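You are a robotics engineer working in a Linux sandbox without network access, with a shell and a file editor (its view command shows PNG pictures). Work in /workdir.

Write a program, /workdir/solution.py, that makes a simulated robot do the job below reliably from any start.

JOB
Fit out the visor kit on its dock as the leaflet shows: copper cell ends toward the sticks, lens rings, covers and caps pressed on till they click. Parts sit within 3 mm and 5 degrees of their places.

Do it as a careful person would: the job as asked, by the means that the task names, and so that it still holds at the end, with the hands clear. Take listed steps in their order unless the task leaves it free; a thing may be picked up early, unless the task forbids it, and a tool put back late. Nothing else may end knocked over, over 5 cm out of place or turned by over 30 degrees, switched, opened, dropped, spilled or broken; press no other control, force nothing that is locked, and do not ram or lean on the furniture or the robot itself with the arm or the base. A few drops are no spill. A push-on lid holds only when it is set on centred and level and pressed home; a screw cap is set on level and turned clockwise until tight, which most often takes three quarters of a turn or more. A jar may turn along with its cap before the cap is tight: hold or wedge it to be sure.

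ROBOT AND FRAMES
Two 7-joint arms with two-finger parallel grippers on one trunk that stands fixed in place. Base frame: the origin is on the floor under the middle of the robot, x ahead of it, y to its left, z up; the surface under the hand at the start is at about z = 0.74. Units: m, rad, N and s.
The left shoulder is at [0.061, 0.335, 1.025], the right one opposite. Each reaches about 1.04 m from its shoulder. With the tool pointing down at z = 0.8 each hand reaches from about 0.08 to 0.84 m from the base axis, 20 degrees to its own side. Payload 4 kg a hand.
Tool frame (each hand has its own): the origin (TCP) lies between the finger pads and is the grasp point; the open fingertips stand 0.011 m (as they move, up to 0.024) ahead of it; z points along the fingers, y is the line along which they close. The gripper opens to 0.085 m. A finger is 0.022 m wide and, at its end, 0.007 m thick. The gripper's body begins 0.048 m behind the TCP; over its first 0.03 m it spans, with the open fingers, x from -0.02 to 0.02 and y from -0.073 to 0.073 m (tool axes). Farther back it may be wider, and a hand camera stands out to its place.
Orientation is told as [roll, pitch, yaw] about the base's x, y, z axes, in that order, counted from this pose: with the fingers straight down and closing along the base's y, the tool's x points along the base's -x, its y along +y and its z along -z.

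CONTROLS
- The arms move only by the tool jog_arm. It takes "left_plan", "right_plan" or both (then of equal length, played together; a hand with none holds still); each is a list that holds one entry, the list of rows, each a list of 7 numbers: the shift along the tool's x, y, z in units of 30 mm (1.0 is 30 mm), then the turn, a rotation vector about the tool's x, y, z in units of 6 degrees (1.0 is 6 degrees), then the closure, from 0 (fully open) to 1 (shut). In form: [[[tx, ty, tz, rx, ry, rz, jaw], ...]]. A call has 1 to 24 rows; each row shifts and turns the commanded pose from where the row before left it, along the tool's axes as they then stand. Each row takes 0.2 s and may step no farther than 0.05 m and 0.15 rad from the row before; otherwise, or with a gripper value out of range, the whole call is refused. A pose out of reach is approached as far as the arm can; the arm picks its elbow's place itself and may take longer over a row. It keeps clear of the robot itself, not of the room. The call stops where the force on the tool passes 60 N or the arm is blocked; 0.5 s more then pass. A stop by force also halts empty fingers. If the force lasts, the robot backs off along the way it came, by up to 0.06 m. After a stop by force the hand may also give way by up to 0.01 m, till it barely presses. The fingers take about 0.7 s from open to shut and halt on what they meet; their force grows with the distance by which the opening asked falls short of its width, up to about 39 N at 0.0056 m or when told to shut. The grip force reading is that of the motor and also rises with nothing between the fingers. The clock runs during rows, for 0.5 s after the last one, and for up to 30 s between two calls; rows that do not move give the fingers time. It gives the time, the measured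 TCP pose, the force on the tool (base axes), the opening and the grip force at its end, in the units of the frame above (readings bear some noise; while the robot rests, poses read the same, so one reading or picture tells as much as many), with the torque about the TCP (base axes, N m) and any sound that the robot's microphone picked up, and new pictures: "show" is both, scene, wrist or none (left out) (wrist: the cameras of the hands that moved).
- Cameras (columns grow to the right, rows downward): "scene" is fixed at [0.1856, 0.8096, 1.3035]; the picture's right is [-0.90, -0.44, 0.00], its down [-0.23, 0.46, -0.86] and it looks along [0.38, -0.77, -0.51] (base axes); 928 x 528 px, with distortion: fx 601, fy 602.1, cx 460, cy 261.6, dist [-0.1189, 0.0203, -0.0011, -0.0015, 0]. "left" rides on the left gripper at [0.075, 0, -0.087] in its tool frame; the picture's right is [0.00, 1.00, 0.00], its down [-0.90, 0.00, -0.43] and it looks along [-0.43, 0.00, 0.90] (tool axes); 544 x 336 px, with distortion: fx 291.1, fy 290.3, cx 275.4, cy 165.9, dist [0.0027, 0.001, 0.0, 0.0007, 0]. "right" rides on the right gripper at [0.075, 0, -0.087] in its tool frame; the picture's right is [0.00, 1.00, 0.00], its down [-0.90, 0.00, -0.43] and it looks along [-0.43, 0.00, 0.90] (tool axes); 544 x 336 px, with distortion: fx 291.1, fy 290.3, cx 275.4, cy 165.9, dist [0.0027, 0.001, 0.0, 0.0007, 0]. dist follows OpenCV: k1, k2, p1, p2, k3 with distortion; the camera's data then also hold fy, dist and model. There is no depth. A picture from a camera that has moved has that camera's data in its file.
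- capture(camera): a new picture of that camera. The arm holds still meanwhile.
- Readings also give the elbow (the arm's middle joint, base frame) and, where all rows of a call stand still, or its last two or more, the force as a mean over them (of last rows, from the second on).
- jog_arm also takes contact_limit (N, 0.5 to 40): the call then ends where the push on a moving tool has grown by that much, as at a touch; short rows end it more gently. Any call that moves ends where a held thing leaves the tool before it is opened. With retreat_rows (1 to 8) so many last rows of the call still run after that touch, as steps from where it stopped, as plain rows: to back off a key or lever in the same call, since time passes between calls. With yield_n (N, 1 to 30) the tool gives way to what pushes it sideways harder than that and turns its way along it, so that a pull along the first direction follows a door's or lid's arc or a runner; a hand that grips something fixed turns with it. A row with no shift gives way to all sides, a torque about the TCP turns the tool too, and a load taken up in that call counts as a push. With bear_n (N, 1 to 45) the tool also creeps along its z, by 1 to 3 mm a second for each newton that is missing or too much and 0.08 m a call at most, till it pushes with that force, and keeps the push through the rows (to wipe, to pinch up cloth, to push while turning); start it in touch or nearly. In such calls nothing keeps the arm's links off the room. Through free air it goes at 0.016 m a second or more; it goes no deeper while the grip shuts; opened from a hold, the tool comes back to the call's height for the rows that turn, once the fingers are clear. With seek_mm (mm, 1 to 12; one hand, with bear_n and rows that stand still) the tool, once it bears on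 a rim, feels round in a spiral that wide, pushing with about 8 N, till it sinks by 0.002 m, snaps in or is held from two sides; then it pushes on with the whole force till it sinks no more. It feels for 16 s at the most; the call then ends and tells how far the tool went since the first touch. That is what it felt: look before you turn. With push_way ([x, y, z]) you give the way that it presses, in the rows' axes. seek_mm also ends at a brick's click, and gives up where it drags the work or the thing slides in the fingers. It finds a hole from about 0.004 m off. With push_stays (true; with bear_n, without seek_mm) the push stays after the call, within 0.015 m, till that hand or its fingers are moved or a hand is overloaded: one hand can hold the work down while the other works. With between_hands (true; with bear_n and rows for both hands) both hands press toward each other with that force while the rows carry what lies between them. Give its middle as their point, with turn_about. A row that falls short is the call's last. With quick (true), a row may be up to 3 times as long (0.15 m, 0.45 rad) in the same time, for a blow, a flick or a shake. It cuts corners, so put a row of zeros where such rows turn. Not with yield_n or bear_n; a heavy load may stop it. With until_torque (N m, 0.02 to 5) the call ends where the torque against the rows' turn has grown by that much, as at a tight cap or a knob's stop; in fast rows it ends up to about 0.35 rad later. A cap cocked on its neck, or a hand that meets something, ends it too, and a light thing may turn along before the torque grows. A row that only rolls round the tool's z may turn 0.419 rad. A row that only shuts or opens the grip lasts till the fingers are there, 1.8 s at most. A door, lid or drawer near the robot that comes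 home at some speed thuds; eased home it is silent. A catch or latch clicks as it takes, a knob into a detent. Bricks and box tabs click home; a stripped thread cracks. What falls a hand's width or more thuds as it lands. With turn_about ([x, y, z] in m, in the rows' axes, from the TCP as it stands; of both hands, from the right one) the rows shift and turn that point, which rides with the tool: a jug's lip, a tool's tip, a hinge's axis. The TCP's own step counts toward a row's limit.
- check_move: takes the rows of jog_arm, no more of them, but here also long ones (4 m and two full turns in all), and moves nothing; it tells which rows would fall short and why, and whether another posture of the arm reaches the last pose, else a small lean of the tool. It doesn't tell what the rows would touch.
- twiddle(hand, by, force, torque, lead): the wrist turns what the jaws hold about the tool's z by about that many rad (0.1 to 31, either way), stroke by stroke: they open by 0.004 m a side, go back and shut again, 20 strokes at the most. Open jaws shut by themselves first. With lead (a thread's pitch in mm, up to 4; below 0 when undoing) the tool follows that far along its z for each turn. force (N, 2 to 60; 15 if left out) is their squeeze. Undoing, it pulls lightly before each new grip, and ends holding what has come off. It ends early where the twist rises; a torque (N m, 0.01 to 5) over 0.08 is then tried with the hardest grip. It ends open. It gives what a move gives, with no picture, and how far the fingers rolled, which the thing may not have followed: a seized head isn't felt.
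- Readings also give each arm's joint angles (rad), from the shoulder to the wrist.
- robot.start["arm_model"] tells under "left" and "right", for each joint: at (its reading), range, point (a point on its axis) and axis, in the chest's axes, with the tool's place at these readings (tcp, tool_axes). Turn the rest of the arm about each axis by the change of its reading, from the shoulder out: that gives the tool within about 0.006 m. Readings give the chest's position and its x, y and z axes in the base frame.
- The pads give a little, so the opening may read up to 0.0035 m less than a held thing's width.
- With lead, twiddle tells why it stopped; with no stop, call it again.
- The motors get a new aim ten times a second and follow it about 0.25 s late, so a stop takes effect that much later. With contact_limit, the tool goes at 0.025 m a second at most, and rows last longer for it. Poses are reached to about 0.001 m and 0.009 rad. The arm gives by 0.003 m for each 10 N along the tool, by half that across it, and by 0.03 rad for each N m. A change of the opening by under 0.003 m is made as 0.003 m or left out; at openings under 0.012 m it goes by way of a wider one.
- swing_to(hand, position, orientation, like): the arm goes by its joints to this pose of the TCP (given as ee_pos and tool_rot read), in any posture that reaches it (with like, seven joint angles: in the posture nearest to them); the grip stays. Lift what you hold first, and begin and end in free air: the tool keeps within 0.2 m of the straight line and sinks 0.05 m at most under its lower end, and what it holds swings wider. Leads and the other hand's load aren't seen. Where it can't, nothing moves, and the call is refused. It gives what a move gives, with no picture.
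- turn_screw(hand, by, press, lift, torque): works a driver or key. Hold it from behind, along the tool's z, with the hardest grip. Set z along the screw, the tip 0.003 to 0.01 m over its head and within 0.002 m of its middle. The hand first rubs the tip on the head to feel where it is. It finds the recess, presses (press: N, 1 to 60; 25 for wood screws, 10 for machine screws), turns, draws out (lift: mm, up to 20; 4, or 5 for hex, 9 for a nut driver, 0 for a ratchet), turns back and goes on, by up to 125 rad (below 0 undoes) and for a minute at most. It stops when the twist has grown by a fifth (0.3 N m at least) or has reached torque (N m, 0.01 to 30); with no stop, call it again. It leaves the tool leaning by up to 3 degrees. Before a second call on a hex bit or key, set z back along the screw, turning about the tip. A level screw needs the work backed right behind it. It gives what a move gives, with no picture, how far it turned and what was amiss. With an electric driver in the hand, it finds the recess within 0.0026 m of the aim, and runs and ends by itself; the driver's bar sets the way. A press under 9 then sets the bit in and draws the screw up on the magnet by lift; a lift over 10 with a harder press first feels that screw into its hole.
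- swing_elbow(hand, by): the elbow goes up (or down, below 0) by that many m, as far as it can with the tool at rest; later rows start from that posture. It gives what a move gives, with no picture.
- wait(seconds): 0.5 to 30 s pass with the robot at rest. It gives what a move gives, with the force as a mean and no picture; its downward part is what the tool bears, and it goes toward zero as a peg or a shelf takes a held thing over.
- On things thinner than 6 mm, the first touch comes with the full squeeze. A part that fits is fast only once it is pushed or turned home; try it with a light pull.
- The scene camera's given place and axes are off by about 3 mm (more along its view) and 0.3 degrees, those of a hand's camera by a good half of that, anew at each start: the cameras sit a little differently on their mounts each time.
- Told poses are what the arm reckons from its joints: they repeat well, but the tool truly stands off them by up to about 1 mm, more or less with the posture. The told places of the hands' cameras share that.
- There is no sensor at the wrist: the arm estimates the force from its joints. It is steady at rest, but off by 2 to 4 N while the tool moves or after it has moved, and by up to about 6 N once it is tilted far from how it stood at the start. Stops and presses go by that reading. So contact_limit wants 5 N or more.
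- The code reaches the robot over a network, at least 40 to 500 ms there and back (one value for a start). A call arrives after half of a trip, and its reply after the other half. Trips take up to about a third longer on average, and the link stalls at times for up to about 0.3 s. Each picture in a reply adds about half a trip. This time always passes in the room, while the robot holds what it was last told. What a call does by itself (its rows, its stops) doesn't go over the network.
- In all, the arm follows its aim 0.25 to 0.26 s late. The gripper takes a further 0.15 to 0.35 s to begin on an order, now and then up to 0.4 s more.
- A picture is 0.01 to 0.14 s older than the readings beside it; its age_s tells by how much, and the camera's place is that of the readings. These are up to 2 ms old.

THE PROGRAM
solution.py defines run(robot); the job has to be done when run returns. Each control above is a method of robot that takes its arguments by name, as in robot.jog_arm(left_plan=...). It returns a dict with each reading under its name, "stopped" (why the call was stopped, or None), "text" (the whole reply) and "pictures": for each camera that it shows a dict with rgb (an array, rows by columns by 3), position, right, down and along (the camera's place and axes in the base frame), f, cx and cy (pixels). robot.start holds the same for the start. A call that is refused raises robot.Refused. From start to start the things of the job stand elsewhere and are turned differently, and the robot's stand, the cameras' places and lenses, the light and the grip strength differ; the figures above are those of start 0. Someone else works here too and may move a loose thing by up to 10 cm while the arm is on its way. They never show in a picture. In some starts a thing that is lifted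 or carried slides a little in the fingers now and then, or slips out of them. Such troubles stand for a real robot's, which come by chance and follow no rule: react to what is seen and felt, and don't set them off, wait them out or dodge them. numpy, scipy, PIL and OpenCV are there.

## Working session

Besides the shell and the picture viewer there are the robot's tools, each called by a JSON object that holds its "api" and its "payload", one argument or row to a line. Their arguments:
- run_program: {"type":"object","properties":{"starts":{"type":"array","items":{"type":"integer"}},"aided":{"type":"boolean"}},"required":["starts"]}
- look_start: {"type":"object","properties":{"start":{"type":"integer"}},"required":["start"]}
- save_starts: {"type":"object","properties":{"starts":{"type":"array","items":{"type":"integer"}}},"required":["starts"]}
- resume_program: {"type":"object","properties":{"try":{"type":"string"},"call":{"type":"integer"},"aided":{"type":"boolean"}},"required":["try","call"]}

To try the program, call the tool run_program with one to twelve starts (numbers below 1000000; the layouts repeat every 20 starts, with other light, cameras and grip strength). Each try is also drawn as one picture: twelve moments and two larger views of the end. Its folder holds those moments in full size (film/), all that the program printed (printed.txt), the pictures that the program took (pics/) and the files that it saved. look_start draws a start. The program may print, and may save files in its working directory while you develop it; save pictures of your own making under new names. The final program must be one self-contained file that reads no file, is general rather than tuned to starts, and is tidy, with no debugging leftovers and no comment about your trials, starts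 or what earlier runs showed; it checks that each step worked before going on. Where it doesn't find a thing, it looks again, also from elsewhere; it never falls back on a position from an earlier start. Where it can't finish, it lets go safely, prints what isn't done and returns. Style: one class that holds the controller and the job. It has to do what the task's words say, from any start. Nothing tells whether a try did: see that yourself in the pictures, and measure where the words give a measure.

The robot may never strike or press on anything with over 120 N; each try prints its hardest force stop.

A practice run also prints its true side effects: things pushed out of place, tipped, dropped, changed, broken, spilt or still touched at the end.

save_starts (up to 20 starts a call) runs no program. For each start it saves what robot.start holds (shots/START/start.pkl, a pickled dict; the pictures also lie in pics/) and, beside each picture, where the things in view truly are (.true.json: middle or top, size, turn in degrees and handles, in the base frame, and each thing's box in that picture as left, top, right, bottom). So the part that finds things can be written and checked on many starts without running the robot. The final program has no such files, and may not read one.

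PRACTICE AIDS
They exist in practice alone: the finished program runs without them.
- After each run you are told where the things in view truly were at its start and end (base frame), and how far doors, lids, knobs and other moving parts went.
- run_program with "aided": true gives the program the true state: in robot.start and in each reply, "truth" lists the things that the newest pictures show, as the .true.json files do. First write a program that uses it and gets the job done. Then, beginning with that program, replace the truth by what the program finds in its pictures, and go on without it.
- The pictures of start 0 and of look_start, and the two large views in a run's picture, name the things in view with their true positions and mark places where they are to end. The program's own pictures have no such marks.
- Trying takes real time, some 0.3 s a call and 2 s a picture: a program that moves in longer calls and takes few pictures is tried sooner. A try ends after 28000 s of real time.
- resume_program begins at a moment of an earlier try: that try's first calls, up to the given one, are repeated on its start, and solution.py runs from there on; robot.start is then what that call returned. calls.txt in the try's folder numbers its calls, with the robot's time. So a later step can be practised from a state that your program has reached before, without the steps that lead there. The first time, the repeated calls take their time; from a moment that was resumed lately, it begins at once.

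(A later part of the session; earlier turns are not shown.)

```bash
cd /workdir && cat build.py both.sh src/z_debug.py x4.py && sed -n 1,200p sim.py
```

```text
import sys,glob,re
mode=sys.argv[1]
s=''.join(open(f).read() for f in sorted(glob.glob('/workdir/src/[a-f]_*.py')))
if mode=='final':
    s=''.join(l for l in s.splitlines(True) if '#DEV' not in l)
else:
    if mode=='aided': s+=open('/workdir/src/z_aided.py').read()
    s+=open('/workdir/src/z_debug.py').read()
    for f in sys.argv[2:]: s+=open(f).read()
open('/workdir/solution.py','w').write(s);compile(s,'solution.py','exec');print(len(s.splitlines()),'lines')
export OMP_NUM_THREADS=1 OPENBLAS_NUM_THREADS=1
python3 "$@" 0 > /tmp/o0.txt 2>&1 & python3 "$@" 1 > /tmp/o1.txt 2>&1; wait; cat /tmp/o0.txt /tmp/o1.txt
import pickle,time,traceback,builtins
np.set_printoptions(precision=2,suppress=True,linewidth=250)
_out=open('notes.txt','w');_log=[]
def _note(self,*a):
    print('%.0f'%self.state['t'],*[round(float(x),4 if abs(x)<0.1 else 2) if isinstance(x,(float,np.floating)) else x for x in a],file=_out,flush=True)
def _report(self,hand,tool,tag):
    st=self.state
    self.note('   ',tag,(self.tool[hand][:3,3]-tool[:3,3])/MM,st[hand+'_contact_force'],st[hand+'_opening'],(st['stopped'] or '')[:60],{k:v for k,v in st.items() if not k.startswith(('left_','right_','chest')) and 'joints' not in k and k not in('text','t','stopped','pictures','truth')})
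VisorKit.note=_note;VisorKit.report=_report
class _Spy:
    def __init__(s,r): s.r=r;s.start=r.start;s.Refused=r.Refused;s.n=0;s.low=0;s.last=r.start;s.txt=open('texts.txt','w')
    def __getattr__(s,k):
        def f(**a):
            o=getattr(s.r,k)(**a);s.n+=1;s.last=o
            if s.n>2 and 'right_elbow' in o: s.low=min(s.low,o['right_elbow'][1])
            print('#',s.n,k,{q:(len(v[0]) if q.endswith('plan') else v) for q,v in a.items()},[(h[0],o[h+'_ee_pos'],o[h+'_contact_force'],o[h+'_opening'],o[h+'_elbow'][1]) for h in HANDS if h+'_plan' in a],'\n'+'\n'.join(l for l in o['text'].split('\n') if not l.startswith(('left','right','chest','truth'))) [:700],file=s.txt,flush=True)
            return o
        return f
_look=VisorKit.look
def _look2(self,hand):
    v=_look(self,hand);o=self.robot.last;v.truth=o.get('truth');v.n=self.robot.n
    j=self.state[hand+'_joint angles']
    _log.append(dict(joints=j,n=v.n,t=self.state['t'],hand=hand,pic=o['pictures'][hand],truth=v.truth,opening=self.state[hand+'_opening'],mount=self.mount[hand],hold=self.hold and (self.hold.part.name,self.hold.pose.copy()),things=[(t.name,t.pose.copy()) for t in self.things()]))
    return v
VisorKit.look=_look2
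def run(robot):
    t0=time.time();k=VisorKit(_Spy(robot))
    try: k.run()
    except Exception: print(traceback.format_exc()[-150:]);print(traceback.format_exc(),file=_out,flush=True)
    pickle.dump(_log,open('log.pkl','wb'));print('real',round(time.time()-t0),'cpu',round(time.process_time()),'wall',k.room[-1].pose[1,3].round(3),'elbow',k.robot.low)
# dev only: loses parts at random points of a carry, to exercise the recovery
_follow=VisorKit.follow;_pick=VisorKit.pick_up
_rng=np.random.default_rng();_P={'visor':0.3,'pad':0.4,'wand':0.5,'pack':0.6}
def _pick2(self,part,plan):
    self.doom=None
    _pick(self,part,plan)
    if not getattr(part,'fell',0):
        part.fell=1
        if _rng.random()<_P.get(part.kind,0.6): self.doom=int(_rng.integers(3,18))
def _follow2(self,hand,poses,**o):
    if self.hold and getattr(self,'doom',None) is not None and not o:
        if self.doom<len(poses):
            k=self.doom;self.doom=None
            if k: _follow(self,hand,poses[:k])
            self.note('LOSE',self.hold.part.name,middle_of(self.hold.part,self.tool[hand]@self.hold.pose)/MM)
            j=self.jaws[hand];self.jaws[hand]=min(self.hold.width+0.012,WIDE_OPEN)
            _follow(self,hand,poses[k:k+4] if _rng.random()<0.3 else [self.tool[hand]]);self.set_jaws(hand,j)
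        else: self.doom-=len(poses)
    return _follow(self,hand,poses,**o)
VisorKit.pick_up=_pick2;VisorKit.follow=_follow2
def run(robot):
    t0=time.time();k=VisorKit(_Spy(robot));p=builtins.print
    globals()['print']=lambda *a,**o: None if not o and str(a[0]).startswith('Trying') else p(*a,**o)
    try: k.run()
    except Exception: print(traceback.format_exc()[-150:]);print(traceback.format_exc(),file=_out,flush=True)
    pickle.dump(_log,open('log.pkl','wb'));print('real',round(time.time()-t0))
"""kinematic dry run of the job on cached surveys:  sim.py HALF|names [SEED=n moves parts at random]"""
from det import *
import det
C={**pickle.load(open('cache0.pkl','rb')),**pickle.load(open('cache1.pkl','rb'))}
SEED=int(os.environ.get('SEED',0))
class Sim(VisorKit):
    def note(s,*a):
        if a[0]=='TROUBLE': s.out.append('!'+str(a[1]))
        if det.VERB: print(*[round(float(x),2) if isinstance(x,(float,np.floating)) else x for x in a])
    def report(s,*a): pass
    def follow(s,hand,poses,**o):
        for p in poses:
            if arm_angles(hand,p,0.15) is None: s.out.append('?reach');break
        s.tool[hand]=poses[-1] if 'contact_limit' not in o or len(poses)<2 or np.linalg.norm(poses[-1]-poses[-2])>.0035 else poses[-2]
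        if o.get('bear_n')==6: s.tool[hand]=shifted(s.tool[hand],-UP*.003)
        if o.get('bear_n',0)>30 and s.cur!='cell': s.clicked=True
        s.state[hand+'_opening']=max(s.jaws[hand],s.width);return ''
    def look(s,hand): return None
    def relocate(s,part,views): return True
    def check_hold(s,v): pass
    def refit_host(s,h,v): pass
    def survey(s,n): pass
    def elbow_room(s,h): return 1
    def score_in_place(s,t,v): return 1
    def inspect(s,part):
        hand=min(HANDS,key=lambda n:np.linalg.norm(s.tool[n][:3,3]-middle_of(part)));s.open_wide(hand)
        s.view_from(hand,s.lookout(hand,s.tool[hand],0.015)[::-1]);return part.pose,True
    def pick_up(s,part,p):
        s.width=p.width;s.cur=part.kind
        if p.cost>3 or not p.seat: s.out.append('%s%s %s %.1f %d/%d'%(part.name,'' if p.seat else '*',p.hand[0],p.cost,np.degrees(tilt_of(-(part.pose@p.grip)[:3,2])),np.degrees(tilt_of(-(p.goal@p.grip)[:3,2]))))
        super().pick_up(part,p)
def kit(nm):
    k=Sim(NS(start=dict(ST),Refused=KeyError));k.out=[];k.width=0;things,T=C[nm];free=[k.board,k.dock,*k.parts]
    for h in HANDS: k.tool[h]=k.rest_pose(h)
    for n,p in things: [t for t in free if t.name==n and t.pose is None][0].pose=p
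    k.furnish()
    for th in k.parts:
        t=min([t for t in T if NAME[t['name']]==th.name],key=lambda t:np.linalg.norm(t['centre']-middle_of(th)))
        if th.kind=='cap':
            R=turn([np.pi*(t['tilt']>150),0,0])
            if abs(t['tilt']-90)<30:
                e=carry(inverse(k.board.pose),np.array(t['centre']))[:2];R=k.board.pose[:3,:3]@(turn([0,np.pi/2,0]) if abs(e[0])>.37 else turn([np.pi/2*(1-2*(SEED%2)),0,0]))
            th.pose=k.resting_poses(th,frame(t['centre'],R)@frame(-th.model.middle))[0]
    rng=np.random.default_rng(SEED*100+int(nm.split('start')[1]))
    for th in k.parts if SEED>1 else ():
        for _ in range(30 if th.model.half.max()<.07 else 0):
            p=shifted(spun(th,th.pose,UP*rng.uniform(-.6,.6)),np.r_[rng.uniform(-.07,.07,2),0]);p=k.resting_poses(th,p)[0]
            if middle_of(th,p)[0]<.84 and middle_of(th,p)[2]<middle_of(th)[2]+.012 and distance_to(k.things(th)[1:]+k.room[1:],carry(p,th.model.edges[:,:3])).min()>.01 and k.is_vacant(middle_of(th,p),.02): th.pose=p;break
    return k
if __name__=='__main__':
  import io,contextlib
  for i,nm in enumerate(sorted(C)):
    if (sys.argv[1] in('0','1') and i%2==int(sys.argv[1])) or nm in sys.argv[1:]:
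        k=kit(nm);t0=time.time();VisorKit.work.__globals__['ATTEMPTS']=9
        with contextlib.redirect_stdout(sys.stdout if det.VERB else io.StringIO()): k.work()
        try: k.withdraw()
        except RuntimeError as e: k.out.append(str(e))
        o=[x for j,x in enumerate(k.out) if j==0 or x!=k.out[j-1]]
        print(nm[1:3]+nm[9:].rjust(3),round(time.time()-t0),'; '.join(o)[:330],[s.name for s in k.seats if not s.done] or '',flush=True)
```

```bash
cd /workdir && python3 build.py debug && time SEED=3 bash both.sh sim.py 2>&1 | tail -40
```

```text
1781 lines
07 16 40 cell r 3.5 10/10; cap* r 3.3 34/28; cap* r 3.5 34/18 
08  0 9  
08 10 19 cap* r 4.9 0/53 
08 15 9  
08 19 8  
08  3 6  
08  6 7  
12 12 7  
12 14 10 cell* r 1.2 10/30 
12 17 9 cell* l 1.3 8/30 
12  7 9  
07  5 54 cap* r 3.6 27/25; pack* r 0.1 0/0; pack* r 2.7 33/56 
08  1 8 cell l 3.1 20/19 
08 12 8  
08 18 25 cell* r 0.1 0/0; cover l 3.1 5/29; cap* r 4.0 28/24 
08  2 8  
08  4 6  
08  8 37 pack* r 0.5 9/9; pack* r 2.7 33/56 
12 13 8  
12 15 9  
12  2 9  
12  9 8  
real	3m8.288s
user	5m25.798s
sys	0m0.449s
```

{"api": "run_program", "payload": {
  "starts": [200,201,202,203,204,205,206,207,208,209],
  "aided": false
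}}

```text
start 200: the program ran to its end; ended at 749 s after 482 calls; force stops 0; side effects: none; picture: runs/024_start200/film.png
truly, at the start (base frame, m): charging dock middle [0.526, 0.032, 0.76], turned -89.0 degrees; trial visor middle [0.732, 0.127, 0.777], turned -90.0 degrees; face pad middle [0.732, -0.088, 0.762], turned -90.0 degrees; power pack middle [0.591, -0.323, 0.773], turned 146.0 degrees; control wand middle [0.565, 0.244, 0.764], turned -94.0 degrees; battery cell middle [0.554, 0.32, 0.756], turned -100.0 degrees; control wand middle [0.565, -0.2, 0.764], turned -86.0 degrees; battery cell middle [0.726, -0.423, 0.747], turned -89.0 degrees; blue lens ring middle [0.685, -0.228, 0.756], turned -90.0 degrees; cell cover middle [0.498, 0.387, 0.751], turned 115.0 degrees; stick cap middle [0.774, 0.299, 0.756], turned 82.0 degrees; red lens ring middle [0.696, 0.394, 0.755], turned -79.0 degrees; cell cover middle [0.536, -0.321, 0.755], turned -154.0 degrees; stick cap middle [0.784, -0.21, 0.756], turned 20.0 degrees; visor kit board middle [0.64, 0.022, 0.75], turned -90.0 degrees; visor kit leaflet middle [0.914, 0.041, 0.873], turned -92.0 degrees
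truly, at the end (base frame, m): charging dock middle [0.528, 0.032, 0.76], turned -89.0 degrees; trial visor middle [0.55, 0.032, 0.791], turned -89.0 degrees; face pad middle [0.549, 0.032, 0.821], turned -89.0 degrees; power pack middle [0.475, 0.031, 0.785], turned 91.0 degrees; control wand middle [0.527, 0.161, 0.777], turned -89.0 degrees; control wand middle [0.53, -0.098, 0.777], turned -89.0 degrees; blue lens ring middle [0.551, 0.064, 0.818], turned -158.0 degrees; cell cover middle [0.498, 0.161, 0.787], turned 91.0 degrees; stick cap middle [0.568, 0.162, 0.793], turned -125.0 degrees; cell cover middle [0.502, -0.098, 0.787], turned -89.0 degrees
The kit is fitted out.
real 1112 cpu 128 wall -0.584 elbow -0.3739

start 201: the program ran to its end; ended at 943 s after 559 calls; force stops 0; side effects: none; picture: runs/024_start201/film.png
truly, at the start (base frame, m): charging dock middle [0.627, -0.036, 0.761], turned -89.0 degrees; trial visor middle [0.786, 0.071, 0.777], turned -89.0 degrees; face pad middle [0.788, -0.144, 0.762], turned -89.0 degrees; power pack middle [0.743, -0.35, 0.773], turned 154.0 degrees; control wand middle [0.618, 0.186, 0.764], turned -93.0 degrees; battery cell middle [0.751, 0.22, 0.756], turned -131.0 degrees; control wand middle [0.622, -0.258, 0.764], turned -85.0 degrees; battery cell middle [0.632, -0.395, 0.756], turned -177.0 degrees; blue lens ring middle [0.742, -0.285, 0.756], turned -89.0 degrees; cell cover middle [0.539, 0.331, 0.752], turned 96.0 degrees; stick cap middle [0.81, 0.202, 0.756], turned -1.0 degrees; red lens ring middle [0.792, 0.317, 0.756], turned 163.0 degrees; cell cover middle [0.57, -0.409, 0.754], turned 27.0 degrees; stick cap middle [0.646, -0.318, 0.756], turned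 68.0 degrees
truly, at the end (base frame, m): charging dock middle [0.629, -0.036, 0.761], turned -89.0 degrees; trial visor middle [0.651, -0.035, 0.791], turned -89.0 degrees; face pad middle [0.652, -0.035, 0.822], turned -89.0 degrees; power pack middle [0.575, -0.037, 0.787], turned 90.0 degrees; control wand middle [0.629, -0.166, 0.778], turned -89.0 degrees; control wand middle [0.628, 0.093, 0.778], turned -89.0 degrees; blue lens ring middle [0.653, -0.003, 0.819], turned -101.0 degrees; cell cover middle [0.6, 0.093, 0.789], turned 90.0 degrees; stick cap middle [0.67, 0.094, 0.793], turned -76.0 degrees; red lens ring middle [0.654, -0.067, 0.819], turned 135.0 degrees; cell cover middle [0.601, -0.166, 0.789], turned 91.0 degrees
Trying again: the fingers missed the visor.
Trying again: the fingers missed the visor.
The kit is fitted out.
real 1306 cpu 133 wall -0.639 elbow -0.413

start 202: the program ran to its end; ended at 949 s after 602 calls; force stops 0; side effects: none; picture: runs/024_start202/film.png
truly, at the start (base frame, m): charging dock middle [0.491, 0.009, 0.759], turned -176.0 degrees; trial visor middle [0.741, 0.143, 0.777], turned -91.0 degrees; face pad middle [0.739, -0.072, 0.762], turned -91.0 degrees; power pack middle [0.793, -0.303, 0.773], turned -112.0 degrees; control wand middle [0.516, 0.299, 0.764], turned -45.0 degrees; battery cell middle [0.465, 0.162, 0.747], turned -138.0 degrees; control wand middle [0.57, -0.182, 0.764], turned -87.0 degrees; battery cell middle [0.724, -0.343, 0.753], turned -3.0 degrees; blue lens ring middle [0.69, -0.212, 0.756], turned -91.0 degrees; cell cover middle [0.57, 0.401, 0.755], turned 91.0 degrees; stick cap middle [0.799, 0.399, 0.756], turned 41.0 degrees; red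 lens ring middle [0.763, 0.324, 0.756], turned -126.0 degrees; cell cover middle [0.511, -0.304, 0.755], turned -177.0 degrees; stick cap middle [0.5, -0.125, 0.756], turned -135.0 degrees; visor kit board middle [0.648, 0.039, 0.75], turned -91.0 degrees
truly, at the end (base frame, m): charging dock middle [0.488, 0.007, 0.759], turned -174.0 degrees; trial visor middle [0.488, -0.016, 0.789], turned -174.0 degrees; face pad middle [0.487, -0.015, 0.82], turned -174.0 degrees; power pack middle [0.481, 0.059, 0.785], turned 6.0 degrees; control wand middle [0.615, 0.02, 0.781], turned -174.0 degrees; control wand middle [0.359, -0.007, 0.771], turned -174.0 degrees; blue lens ring middle [0.519, -0.014, 0.818], turned -169.0 degrees; cell cover middle [0.612, 0.048, 0.792], turned 6.0 degrees; stick cap middle [0.619, -0.021, 0.796], turned -105.0 degrees; cell cover middle [0.355, 0.021, 0.781], turned 6.0 degrees; stick cap middle [0.362, -0.048, 0.786], turned -57.0 degrees
Trying again: the cap does not sit right.
Trying again: no grip on the cap.
The kit is fitted out.
real 1315 cpu 147 wall -0.564 elbow -0.416

start 203: the program ran to its end; ended at 887 s after 508 calls; force stops 0; side effects: none; picture: runs/024_start203/film.png
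truly, at the start (base frame, m): charging dock middle [0.572, -0.028, 0.761], turned -90.0 degrees; trial visor middle [0.732, 0.077, 0.777], turned -90.0 degrees; face pad middle [0.743, -0.148, 0.762], turned 100.0 degrees; power pack middle [0.612, -0.32, 0.773], turned -16.0 degrees; control wand middle [0.565, 0.194, 0.764], turned -94.0 degrees; battery cell middle [0.759, 0.257, 0.756], turned -74.0 degrees; control wand middle [0.495, -0.318, 0.764], turned 93.0 degrees; battery cell middle [0.643, -0.395, 0.756], turned 136.0 degrees; blue lens ring middle [0.747, -0.385, 0.756], turned 74.0 degrees; cell cover middle [0.508, 0.262, 0.755], turned 102.0 degrees; stick cap middle [0.608, 0.351, 0.747], turned -158.0 degrees; red lens ring middle [0.769, 0.344, 0.755], turned 55.0 degrees; cell cover middle [0.496, -0.406, 0.751], turned -86.0 degrees; stick cap middle [0.703, -0.272, 0.756], turned -70.0 degrees; visor kit board middle [0.64, -0.028, 0.75], turned -90.0 degrees
truly, at the end (base frame, m): charging dock middle [0.574, -0.028, 0.761], turned -90.0 degrees; trial visor middle [0.596, -0.027, 0.791], turned -90.0 degrees; face pad middle [0.596, -0.027, 0.822], turned -90.0 degrees; power pack middle [0.521, -0.029, 0.787], turned -90.0 degrees; control wand middle [0.574, -0.157, 0.778], turned -90.0 degrees; control wand middle [0.575, 0.103, 0.778], turned -90.0 degrees; blue lens ring middle [0.598, 0.005, 0.819], turned 16.0 degrees; cell cover middle [0.547, 0.103, 0.789], turned 89.0 degrees; stick cap middle [0.617, 0.102, 0.793], turned -140.0 degrees; red lens ring middle [0.598, -0.059, 0.819], turned 60.0 degrees; cell cover middle [0.546, -0.157, 0.789], turned 90.0 degrees
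Trying again: the wand is not where it was.
The kit is fitted out.
real 1257 cpu 126 wall -0.633 elbow -0.4001

start 204: the program ran to its end; ended at 929 s after 495 calls; force stops 0; side effects: none; picture: runs/024_start204/film.png
truly, at the start (base frame, m): charging dock middle [0.623, -0.008, 0.761], turned -91.0 degrees; trial visor middle [0.785, 0.094, 0.777], turned -91.0 degrees; face pad middle [0.781, -0.121, 0.762], turned -91.0 degrees; power pack middle [0.718, -0.333, 0.773], turned 94.0 degrees; control wand middle [0.606, 0.217, 0.764], turned -93.0 degrees; battery cell middle [0.759, 0.308, 0.756], turned -103.0 degrees; control wand middle [0.537, -0.209, 0.765], turned 89.0 degrees; battery cell middle [0.625, -0.367, 0.756], turned 150.0 degrees; blue lens ring middle [0.731, -0.26, 0.756], turned -91.0 degrees; cell cover middle [0.594, 0.338, 0.755], turned 59.0 degrees; stick cap middle [0.842, 0.222, 0.756], turned 174.0 degrees; red lens ring middle [0.848, 0.346, 0.753], turned 105.0 degrees; cell cover middle [0.538, -0.3, 0.755], turned 3.0 degrees; stick cap middle [0.776, -0.377, 0.756], turned -102.0 degrees; visor kit board middle [0.691, -0.01, 0.75], turned -91.0 degrees
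truly, at the end (base frame, m): charging dock middle [0.625, -0.008, 0.761], turned -91.0 degrees; trial visor middle [0.648, -0.008, 0.791], turned -91.0 degrees; face pad middle [0.647, -0.009, 0.822], turned -91.0 degrees; power pack middle [0.572, -0.007, 0.787], turned 89.0 degrees; control wand middle [0.628, 0.121, 0.778], turned -91.0 degrees; blue lens ring middle [0.65, 0.023, 0.819], turned -168.0 degrees; cell cover middle [0.6, 0.122, 0.789], turned 89.0 degrees; stick cap middle [0.67, 0.121, 0.793], turned 37.0 degrees; red lens ring middle [0.649, -0.041, 0.819], turned 119.0 degrees
The kit is fitted out.
real 1332 cpu 139 wall -0.614 elbow -0.3861

start 205: the program ran to its end; ended at 1339 s after 633 calls; force stops 0; side effects: none; picture: runs/024_start205/film.png
truly, at the start (base frame, m): charging dock middle [0.563, 0.068, 0.761], turned -91.0 degrees; trial visor middle [0.724, 0.171, 0.777], turned -91.0 degrees; face pad middle [0.722, -0.044, 0.762], turned -91.0 degrees; power pack middle [0.649, -0.338, 0.755], turned -41.0 degrees; control wand middle [0.532, 0.342, 0.764], turned 174.0 degrees; battery cell middle [0.583, 0.487, 0.747], turned -74.0 degrees; control wand middle [0.554, -0.154, 0.764], turned -87.0 degrees; battery cell middle [0.6, -0.23, 0.756], turned -73.0 degrees; blue lens ring middle [0.674, -0.183, 0.756], turned -91.0 degrees; cell cover middle [0.78, 0.342, 0.755], turned -76.0 degrees; stick cap middle [0.64, 0.347, 0.756], turned 175.0 degrees; red lens ring middle [0.682, 0.431, 0.756], turned -81.0 degrees; cell cover middle [0.766, -0.251, 0.755], turned -148.0 degrees; stick cap middle [0.591, -0.313, 0.749], turned 0.0 degrees; visor kit board middle [0.631, 0.067, 0.75],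 turned -91.0 degrees; visor kit leaflet middle [0.91, 0.095, 0.873], turned -90.0 degrees
truly, at the end (base frame, m): charging dock middle [0.565, 0.068, 0.761], turned -91.0 degrees; trial visor middle [0.587, 0.068, 0.791], turned -91.0 degrees; face pad middle [0.587, 0.069, 0.822], turned -90.0 degrees; power pack middle [0.512, 0.068, 0.787], turned 89.0 degrees; control wand middle [0.563, -0.062, 0.778], turned -91.0 degrees; control wand middle [0.567, 0.198, 0.778], turned -90.0 degrees; blue lens ring middle [0.59, 0.1, 0.819], turned -148.0 degrees; cell cover middle [0.539, 0.198, 0.789], turned -91.0 degrees; stick cap middle [0.609, 0.197, 0.793], turned -127.0 degrees; red lens ring middle [0.589, 0.036, 0.819], turned -138.0 degrees; cell cover middle [0.535, -0.062, 0.789], turned -91.0 degrees
Trying again: the left hand has no free way.
Trying again: the left hand has no free way.
The kit is fitted out.
real 1807 cpu 401 wall -0.538 elbow -0.391

start 206: the program ran to its end; ended at 764 s after 492 calls; force stops 0; side effects: none; picture: runs/024_start206/film.png
truly, at the start (base frame, m): charging dock middle [0.494, 0.094, 0.759], turned 7.0 degrees; trial visor middle [0.732, 0.127, 0.777], turned -90.0 degrees; face pad middle [0.732, -0.088, 0.762], turned -90.0 degrees; power pack middle [0.692, -0.256, 0.773], turned 27.0 degrees; control wand middle [0.542, 0.271, 0.764], turned -174.0 degrees; battery cell middle [0.696, 0.386, 0.756], turned -106.0 degrees; control wand middle [0.569, -0.102, 0.764], turned 70.0 degrees; battery cell middle [0.623, -0.198, 0.756], turned 35.0 degrees; blue lens ring middle [0.7, -0.355, 0.754], turned 78.0 degrees; cell cover middle [0.512, 0.398, 0.754], turned -39.0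 degrees; stick cap middle [0.584, -0.03, 0.756], turned -124.0 degrees; red lens ring middle [0.626, 0.283, 0.756], turned 41.0 degrees; cell cover middle [0.519, -0.352, 0.754], turned -143.0 degrees; stick cap middle [0.519, -0.194, 0.756], turned -167.0 degrees; visor kit board middle [0.64, 0.022, 0.75], turned -90.0 degrees
truly, at the end (base frame, m): charging dock middle [0.495, 0.094, 0.759], turned 7.0 degrees; trial visor middle [0.492, 0.116, 0.789], turned 7.0 degrees; face pad middle [0.492, 0.116, 0.82], turned 7.0 degrees; control wand middle [0.624, 0.11, 0.778], turned 6.0 degrees; control wand middle [0.367, 0.08, 0.775], turned 7.0 degrees; blue lens ring middle [0.46, 0.114, 0.816], turned -14.0 degrees; cell cover middle [0.627, 0.082, 0.789], turned 6.0 degrees; stick cap middle [0.619, 0.152, 0.793], turned -116.0 degrees; red lens ring middle [0.524, 0.122, 0.817], turned 79.0 degrees; cell cover middle [0.37, 0.052, 0.785], turned 6.0 degrees; stick cap middle [0.362, 0.122, 0.789], turned -159.0 degrees
The kit is fitted out.
real 1023 cpu 87 wall -0.583 elbow -0.4481

start 207: the program ran to its end; ended at 840 s after 563 calls; force stops 0; side effects: none; picture: runs/024_start207/film.png
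truly, at the start (base frame, m): charging dock middle [0.5, -0.004, 0.759], turned 9.0 degrees; trial visor middle [0.738, 0.177, 0.777], turned -91.0 degrees; face pad middle [0.735, -0.038, 0.762], turned -91.0 degrees; power pack middle [0.602, -0.223, 0.773], turned -8.0 degrees; control wand middle [0.573, 0.296, 0.764], turned -95.0 degrees; battery cell middle [0.693, 0.37, 0.756], turned 62.0 degrees; control wand middle [0.566, -0.148, 0.764], turned -87.0 degrees; battery cell middle [0.606, -0.28, 0.756], turned -113.0 degrees; blue lens ring middle [0.705, -0.178, 0.756], turned 53.0 degrees; cell cover middle [0.53, 0.36, 0.755], turned -92.0 degrees; stick cap middle [0.677, 0.303, 0.756], turned 109.0 degrees; red lens ring middle [0.501, 0.449, 0.752], turned -145.0 degrees; cell cover middle [0.502, -0.266, 0.755], turned 59.0 degrees; stick cap middle [0.776, -0.287, 0.756], turned -61.0 degrees; visor kit board middle [0.645, 0.073, 0.75], turned -91.0 degrees
truly, at the end (base frame, m): charging dock middle [0.502, -0.004, 0.759], turned 9.0 degrees; trial visor middle [0.499, 0.018, 0.79], turned 9.0 degrees; face pad middle [0.499, 0.017, 0.82], turned 9.0 degrees; control wand middle [0.631, 0.018, 0.779], turned 9.0 degrees; control wand middle [0.375, -0.024, 0.775], turned 9.0 degrees; blue lens ring middle [0.467, 0.015, 0.816], turned 84.0 degrees; cell cover middle [0.379, -0.052, 0.785], turned -171.0 degrees; stick cap middle [0.368, 0.017, 0.789], turned -32.0 degrees; red lens ring middle [0.53, 0.025, 0.817], turned -97.0 degrees; cell cover middle [0.635, -0.01, 0.789], turned -172.0 degrees; stick cap middle [0.624, 0.059, 0.793], turned -69.0 degrees
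Trying again: the blue ring is not where it was.
Trying again: the blue ring is not where it was.
The kit is fitted out.
real 1125 cpu 117 wall -0.531 elbow -0.3621

start 208: the program ran to its end; ended at 965 s after 552 calls; force stops 0; side effects: none; picture: runs/024_start208/film.png
truly, at the start (base frame, m): charging dock middle [0.561, -0.017, 0.761], turned -89.0 degrees; trial visor middle [0.72, 0.09, 0.777], turned -89.0 degrees; face pad middle [0.722, -0.125, 0.762], turned -89.0 degrees; power pack middle [0.789, -0.426, 0.75], turned -153.0 degrees; control wand middle [0.509, 0.201, 0.764], turned -88.0 degrees; battery cell middle [0.514, 0.336, 0.756], turned -116.0 degrees; control wand middle [0.6, -0.242, 0.764], turned -90.0 degrees; battery cell middle [0.636, -0.296, 0.756], turned -82.0 degrees; blue lens ring middle [0.709, -0.317, 0.756], turned -11.0 degrees; cell cover middle [0.729, 0.344, 0.755], turned -144.0 degrees; stick cap middle [0.623, 0.227, 0.756], turned 104.0 degrees; red lens ring middle [0.727, 0.246, 0.756], turned -64.0 degrees; cell cover middle [0.542, -0.292, 0.755], turned -88.0 degrees; stick cap middle [0.608, -0.34, 0.756], turned 6.0 degrees; visor kit board middle [0.629, -0.016, 0.75], turned -89.0 degrees; visor kit leaflet middle [0.908, 0.014, 0.873], turned -93.0 degrees
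truly, at the end (base frame, m): charging dock middle [0.562, -0.017, 0.761], turned -89.0 degrees; trial visor middle [0.584, -0.017, 0.791], turned -90.0 degrees; face pad middle [0.585, -0.018, 0.826], turned -92.0 degrees; power pack middle [0.51, -0.017, 0.787], turned -89.0 degrees; control wand middle [0.561, 0.112, 0.778], turned -89.0 degrees; control wand middle [0.564, -0.147, 0.778], turned -89.0 degrees; blue lens ring middle [0.586, 0.015, 0.819], turned -77.0 degrees; cell cover middle [0.533, 0.112, 0.789], turned -89.0 degrees; stick cap middle [0.603, 0.113, 0.793], turned 164.0 degrees; cell cover middle [0.536, -0.148, 0.789], turned -89.0 degrees
Trying again: the wand does not sit right.
The kit is fitted out.
real 1363 cpu 235 wall -0.621 elbow -0.3672

start 209: the program ran to its end; ended at 4062 s after 1647 calls; force stops 0; side effects: none; picture: runs/024_start209/film.png
truly, at the start (base frame, m): charging dock middle [0.482, -0.041, 0.759], turned -3.0 degrees; trial visor middle [0.732, 0.077, 0.777], turned -90.0 degrees; face pad middle [0.732, -0.138, 0.762], turned -90.0 degrees; power pack middle [0.788, -0.316, 0.773], turned 163.0 degrees; control wand middle [0.506, 0.273, 0.764], turned -81.0 degrees; battery cell middle [0.79, 0.268, 0.756], turned 116.0 degrees; control wand middle [0.565, -0.25, 0.764], turned -86.0 degrees; battery cell middle [0.578, -0.354, 0.756], turned -15.0 degrees; blue lens ring middle [0.685, -0.278, 0.756], turned -90.0 degrees; cell cover middle [0.594, 0.35, 0.753], turned 141.0 degrees; stick cap middle [0.511, 0.191, 0.756], turned 140.0 degrees; red lens ring middle [0.699, 0.325, 0.756], turned -5.0 degrees; cell cover middle [0.5, -0.35, 0.755], turned -141.0 degrees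; stick cap middle [0.678, -0.394, 0.756], turned -21.0 degrees; visor kit board middle [0.64, -0.028, 0.75], turned -90.0 degrees
truly, at the end (base frame, m): charging dock middle [0.48, -0.041, 0.759], turned -4.0 degrees; trial visor middle [0.479, -0.02, 0.789], turned -4.0 degrees; face pad middle [0.478, -0.019, 0.82], turned -4.0 degrees; control wand middle [0.609, -0.049, 0.782], turned -3.0 degrees; battery cell middle [0.871, 0.172, 0.747], turned -56.0 degrees; control wand middle [0.349, -0.034, 0.771], turned -4.0 degrees; battery cell middle [0.348, -0.06, 0.774], turned -4.0 degrees; blue lens ring middle [0.446, -0.016, 0.815], turned -64.0 degrees; cell cover middle [0.594, 0.35, 0.753], turned 141.0 degrees; stick cap middle [0.511, 0.191, 0.756], turned 140.0 degrees; red lens ring middle [0.51, -0.02, 0.818], turned 12.0 degrees; cell cover middle [0.5, -0.35, 0.755], turned -141.0 degrees; stick cap middle [0.678, -0.394, 0.756], turned -21.0 degrees
Trying again: the wand slipped out of the fingers.
Trying again: the wand slipped out of the fingers.
Trying again: the wand slipped out of the fingers.
Trying again: the wand does not sit right.
Trying again: the fingers missed the wand.
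Trying again: the cell is nowhere to be seen.
Trying again: the cell is nowhere to be seen.
Trying again: the cell is nowhere to be seen.
Trying again: the cell is nowhere to be seen.
Trying again: the cell is not where it was.
Trying again: the cell is not where it was.
Trying again: the cell is not where it was.
Trying again: the cell is not where it was.
Trying again: the cell is nowhere to be seen.
Trying again: the cell is nowhere to be seen.
Trying again: the cell is nowhere to be seen.
Trying again: the cell is nowhere to be seen.
Trying again: the cell is nowhere to be seen.
Trying again: the cell is nowhere to be seen.
Trying again: the cell is nowhere to be seen.
Not done: cell, cover, cover, cap, cap, pack.
real 5686 cpu 3002 wall -0.633 elbow -0.4349
```

```bash
cd /workdir; grep -c leant runs/024*/texts.txt; grep -v "cand\|refine\|peak" runs/024_start208/notes.txt | cut -c1-220 | sed -n 15,140p
```

```text
runs/024_start200/texts.txt:0
runs/024_start201/texts.txt:0
runs/024_start202/texts.txt:0
runs/024_start203/texts.txt:0
runs/024_start204/texts.txt:0
runs/024_start205/texts.txt:0
runs/024_start206/texts.txt:0
runs/024_start207/texts.txt:0
runs/024_start208/texts.txt:0
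runs/024_start209/texts.txt:0
49 FOUND cap 0.72 [ 608.86 -340.07  755.52] [-0. -0.  1.]
49 FOUND cover 0.67 [729.82 345.02 754.61] [ 0. -0.  1.]
49 FOUND cover 0.56 [ 542.56 -291.68  755.13] [-0.  0.  1.]
49 plan visor left 1.63 0.014 True 0.0767 0.0798
87 relocated visor 0.56 [-0.04 -0.23  0.78] [0. 0. 1.]
91 hover visor 0.64
95 gripped 0.04 42.3 [-2.0, 0.3, 1.2] [-0.45  0.06  0.87]
100 hold [ 0.21 -0.03  1.27] [-0.02  0.01  0.03] 0.66 or 0 0 0.65
100 host dock [-0.29 -0.95  0.8 ] [ 0.32 -0.28 -0.03] 0.61
102 hold [0.02 0.01 0.08] [-0.08  0.07 -0.02] 0.63 or 0 0 0.64
102 host dock [0.12 0.08 0.03] [-0.02  0.03  0.02] 0.62
108     touch(stop0) [ 1.21  0.78 -0.29] [-1.4, 0.8, -0.1] 0.04  {}
110     press1 [ 1.31 -0.02 -0.99] [-2.7, 2.7, 5.0] 0.04  {}
113     eased [ 0.81 -0.02 -0.89] [-0.2, 0.5, -1.3] 0.04  {}
120 host dock [ 0.67  0.35 -0.26] [-0.13 -0.21  0.03] 0.77
120 seated visor [0.43 0.55 0.21] 0.58 0.82 False
120 plan blue ring right 1.2 0.014 True 0.0279 0.46
129 relocated blue ring 0.54 [-0.56 -0.51 -0.11] [0. 0. 1.]
135 hover blue ring 0.49
138 gripped 0.0477 37.1 [1.2, -0.8, 0.8] [ 0.   -0.32 -0.09]
146 hold [ 0.01 -0.05 -0.35] [ 0.03 -0.21 -0.  ] 0.77 or 0 0 0.77
146 host visor [-0.09 -0.97  0.08] [-0.15  0.55 -0.12] 0.71
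149 hold [ 0.08 -0.01 -0.13] [ 0.03  0.11 -0.  ] 0.77 or 0 0 0.77
149 host visor [-0.1   0.05  0.11] [0.04 0.27 0.03] 0.69
152     touch(stop0) [0.54 0.41 1.82] [-0.1, -2.3, 4.8] 0.0477  {}
155     press1 [0.64 0.61 1.42] [-2.4, -3.3, 11.6] 0.0477  {}
157     press22 [0.24 0.11 0.22] [-6.8, -5.5, 22.7] 0.0477  {'heard': 'snap'}
160     eased [0.34 0.21 0.22] [0.5, -0.3, 0.6] 0.0477  {}
163 plan red ring left 1.29 0.014 True 0.005 0.37
174 relocated red ring 0.68 [-0.38 -0.2  -0.26] [0. 0. 1.]
178 hover red ring 0.65
182 gripped 0.0483 39.9 [-1.4, -0.3, 0.2] [-0.28  0.39 -0.6 ]
194 hold [-0.43 -0.01 -0.42] [-0.38 -0.07  0.  ] 0.77 or 0 0 0.77
194 host visor [ 1.29  1.32 -0.53] [ 0.01 -0.37  0.13] 0.75
196 hold [ 0.3   0.04 -0.47] [-0.28  0.24  0.  ] 0.78 or 0 0 0.79
196 host visor [0.01 0.04 0.21] [-0.01  0.03 -0.05] 0.74
199     touch(stop0) [ 0.26 -0.32  1.73] [-1.9, 0.6, 6.2] 0.0483  {}
201     press1 [ 0.26 -0.42  1.53] [-3.5, 1.5, 12.2] 0.0483  {}
204     press22 [-0.44 -0.52 -0.07] [-6.5, 3.5, 21.3] 0.0483  {'heard': 'snap'}
207     eased [-0.44 -0.42  0.03] [-0.4, -1.0, 1.2] 0.0483  {}
210 plan pad right 1.49 0.014 True 0.0652 0.0295
222 relocated pad 0.62 [ 0.12 -0.29  0.32] [0. 0. 1.]
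226 hover pad 0.48
230 gripped 0.0147 42.8 [0.8, 0.3, 0.6] [ 0.43 -0.25  0.51]
236 hold [-0.01 -0.07  0.43] [-0.26  0.19  0.03] 0.61 or 0 0 0.61
236 host visor [-1.25  2.88  1.86] [-0.2  -0.48 -0.14] 0.77
240 hold [-0.02 -0.    0.02] [-0.02  0.03  0.02] 0.6 or 0 0 0.6
240 host visor [-0.31  3.85  0.63] [0.14 0.1  0.02] 0.74
246     touch(stop0) [-0.58  0.15  5.82] [1.3, -0.6, 1.4] 0.0147 stopped in row 9 (right hand): the force on the tool changed {'stopped in row 9 (right hand)': "the force on the tool changed by as much as was asked; the 
249     press1 [0.22 0.15 5.02] [-0.1, -2.1, 7.6] 0.0147  {}
259     seek [ 0.12 -6.25 -0.38] [1.4, 0.1, 0.5] 0.0152 stopped in row 9 (right hand): it sank and bears again, or i {'the right tool went since the first touch': [-0.0001, -0.0063, -0.0055], 'stopped in row 9 (right han
263     eased [ 0.52 -6.05 -0.48] [1.4, 0.3, 0.8] 0.0152  {}
270 host visor [ 0.12 -9.68  0.39] [-0.12  0.17 -0.65] 0.4
270 seated pad [-1.55  0.02  1.11] 1.52 0.45 False
270 plan wand left 0.78 0.014 True 0.0667 0.46
281 relocated wand 0.65 [ 0.07 -0.08  0.48] [0. 0. 1.]
285 hover wand 0.66
289 gripped 0.04 41.4 [-1.2, 0.3, 1.9] [-0.59  0.37  0.44]
293 hold [ 0.4   0.1  -0.01] [-0.11  0.88  0.37] 0.75 or 0 0 0.7
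293 host dock [ 1.75 -0.49 -0.03] [-0.1   0.05  0.05] 0.58
295 hold [ 0.02 -0.   -0.09] [-0.27  0.07  0.02] 0.75 or 0 0 0.67
295 host dock [-0.02  3.78 -0.09] [-0.16  0.15  0.07] 0.84
301     touch(stop0) [ 0.97 -0.56  0.77] [-1.1, 0.1, 0.6] 0.04 stopped in row 8 (left hand): the force on the tool changed  {'stopped in row 8 (left hand)': "the force on the tool changed by as much as was asked; the com
303     press1 [ 1.07 -0.16  0.37] [-0.1, -0.1, 6.5] 0.04  {}
306     eased [ 0.87 -0.06  0.47] [-0.9, 0.3, 1.8] 0.04  {}
313 host dock [0.12 0.51 0.06] [-0.16 -0.05  0.16] 0.79
313 seated wand [0.01 0.68 0.59] 1.77 0.79 False
313 plan wand right 0.8 0.014 True 0.0771 0.45
319 relocated wand 0.56 [-0.29 -0.1  -0.46] [-0.  0.  1.]
325 hover wand 0.66
328 gripped 0.04 42.0 [1.2, 0.4, 2.3] [-0.44  0.18  0.32]
332 hold [ 0.37  0.3  -0.09] [0.28 0.61 0.35] 0.61 or 0 0 0.66
332 host dock [-0.98 -0.73  0.56] [ 0.49  0.13 -0.27] 0.7
335 hold [-0.    0.04 -0.03] [ 0.48  0.05 -0.14] 0.64 or 0 0 0.64
335 host dock [ 0.09 -0.06  0.27] [ 0.04 -0.11 -0.04] 0.7
339     touch(stop0) [ 0.31 -0.81 -0.18] [0.9, 0.0, 2.7] 0.04  {}
342     press1 [ 0.61 -0.71 -0.38] [0.0, -0.2, 5.7] 0.04  {}
345     eased [ 0.41 -0.81  0.22] [1.8, 0.8, -0.9] 0.04  {}
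351 host dock [0.79 0.11 0.3 ] [-0.33  0.08  0.23] 0.57
351 seated wand [ 0.54 -0.53 -1.62] 6.96 0.52 False
351 TROUBLE the wand does not sit right
378 FOUND board 0.53 [629.26 -15.61 739.9 ]
378 FOUND dock 0.49 [561.85 -16.34 760.47] [ 0. -0.  1.]
378 FOUND wand 0.5 [ 563.83 -147.49  778.1 ] [0. 0. 1.]
378 FOUND pack 0.71 [ 788.93 -426.07  749.98] [-0. -1. -0.]
378 FOUND cell 0.67 [514.58 337.23 755.54] [ 0. -1.  0.]
378 FOUND cell 0.65 [ 636.13 -296.09  755.58] [ 0. -1.  0.]
378 FOUND cap 0.77 [624.13 227.25 755.57] [-0.  0.  1.]
378 FOUND cap 0.67 [ 608.97 -340.03  755.45] [0. 0. 1.]
378 FOUND cover 0.6 [729.89 344.77 754.47] [0. 0. 1.]
378 FOUND cover 0.66 [ 542.8  -291.41  754.95] [0. 0. 1.]
378 FOUND in seat visor 0.21 0.13
378 FOUND in seat pad 0.47 0
378 FOUND in seat wand 0.61 0
411 host dock [-0.46  0.25 -0.24] [0.22 0.13 0.1 ] 0.72
411 seated wand [0.77 0.52 0.03] 1.06 0.77 False
411 plan cell left 0.32 0.014 True 0.17 0.11
416 relocated cell 0.72 [-0.39 -0.31  0.17] [ 0. -1.  0.]
419 hover cell 0.78
423 gripped 0.0141 42.1 [-0.1, 1.2, -0.7] [-0.1   0.09 -0.02]
432 hold [ 0.57  0.01 -0.12] [-0.01  1.16  0.13] 0.92 or 0 0 0.93
432 host wand [ 0.85 -0.11  0.69] [ 0.24  0.17 -0.06] 0.69
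434 hold [ 0.25 -0.   -0.34] [-0.01  0.35  0.04] 0.92 or 0 0 0.92
434 host wand [-0.17  0.1   0.07] [ 0.27  0.05 -0.08] 0.72
438     touch(stop4) [ 0.41 -0.35  7.28] [-0.6, -0.2, -0.2] 0.0141 stopped in row 10 (left hand): the force on the tool changed {'stopped in row 10 (left hand)': "the force on the tool changed by as much as was asked; th
440     press1 [ 0.41 -0.55  7.08] [-2.6, 1.3, 8.6] 0.0141  {}
443     eased [ 0.41 -0.45  7.18] [-0.3, -1.2, 1.9] 0.0141  {}
452     ftouch [ 0.32 -0.74  2.21] [0.0, -0.7, 6.3] 0.0  {}
454     fpress15 [ 0.62 -1.44 -1.59] [-3.5, 2.6, 15.3] 0.0  {}
456     fpress25 [ 0.62 -1.84 -1.59] [-5.9, 4.7, 25.5] 0.0  {}
459     fpress35 [ 0.62 -2.14 -1.69] [-8.9, 8.1, 34.7] 0.0  {}
461     fpress45 [ 0.72 -2.24 -1.79] [-9.6, 8.2, 39.3] 0.0  {}
465     feased [ 0.62 -0.64 -0.99] [0.4, -1.6, 1.8] 0.0  {}
472 host wand [ 0.38 -0.25 -0.58] [-0.02 -0.04 -0.14] 0.76
472 seated cell 0.69
472 plan cell right 0.64 0.014 True 0.18 0.24
483 relocated cell 0.71 [-0.09 -0.55  0.22] [ 0. -1.  0.]
486 hover cell 0.67
490 gripped 0.0141 42.9 [0.7, -0.2, 0.5] [-0.81  0.1  -1.03]
498 hold [ 0.47 -0.04 -0.5 ] [0.01 0.48 0.12] 0.87 or 0 0 0.86
498 host wand [ 0.75 -0.99 -0.5 ] [-0.    0.11  0.38] 0.8
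500 hold [ 0.33  0.   -0.51] [0.02 0.43 0.01] 0.81 or 0 0 0.82
500 host wand [-0.04  0.05  0.15] [ 0.06 -0.13  0.03] 0.8
503     touch(stop5) [ 0.03 -0.06  8.41] [1.9, -0.2, 0.9] 0.0141 stopped in row 8 (right hand): the force on the tool changed {'stopped in row 8 (right hand)': "the force on the tool changed by as much as was asked; the 
506     press1 [0.63 0.24 8.31] [-0.3, -1.5, 7.9] 0.0141  {}
509     eased [0.73 0.44 8.51] [0.4, -1.1, 3.7] 0.0141  {}
```

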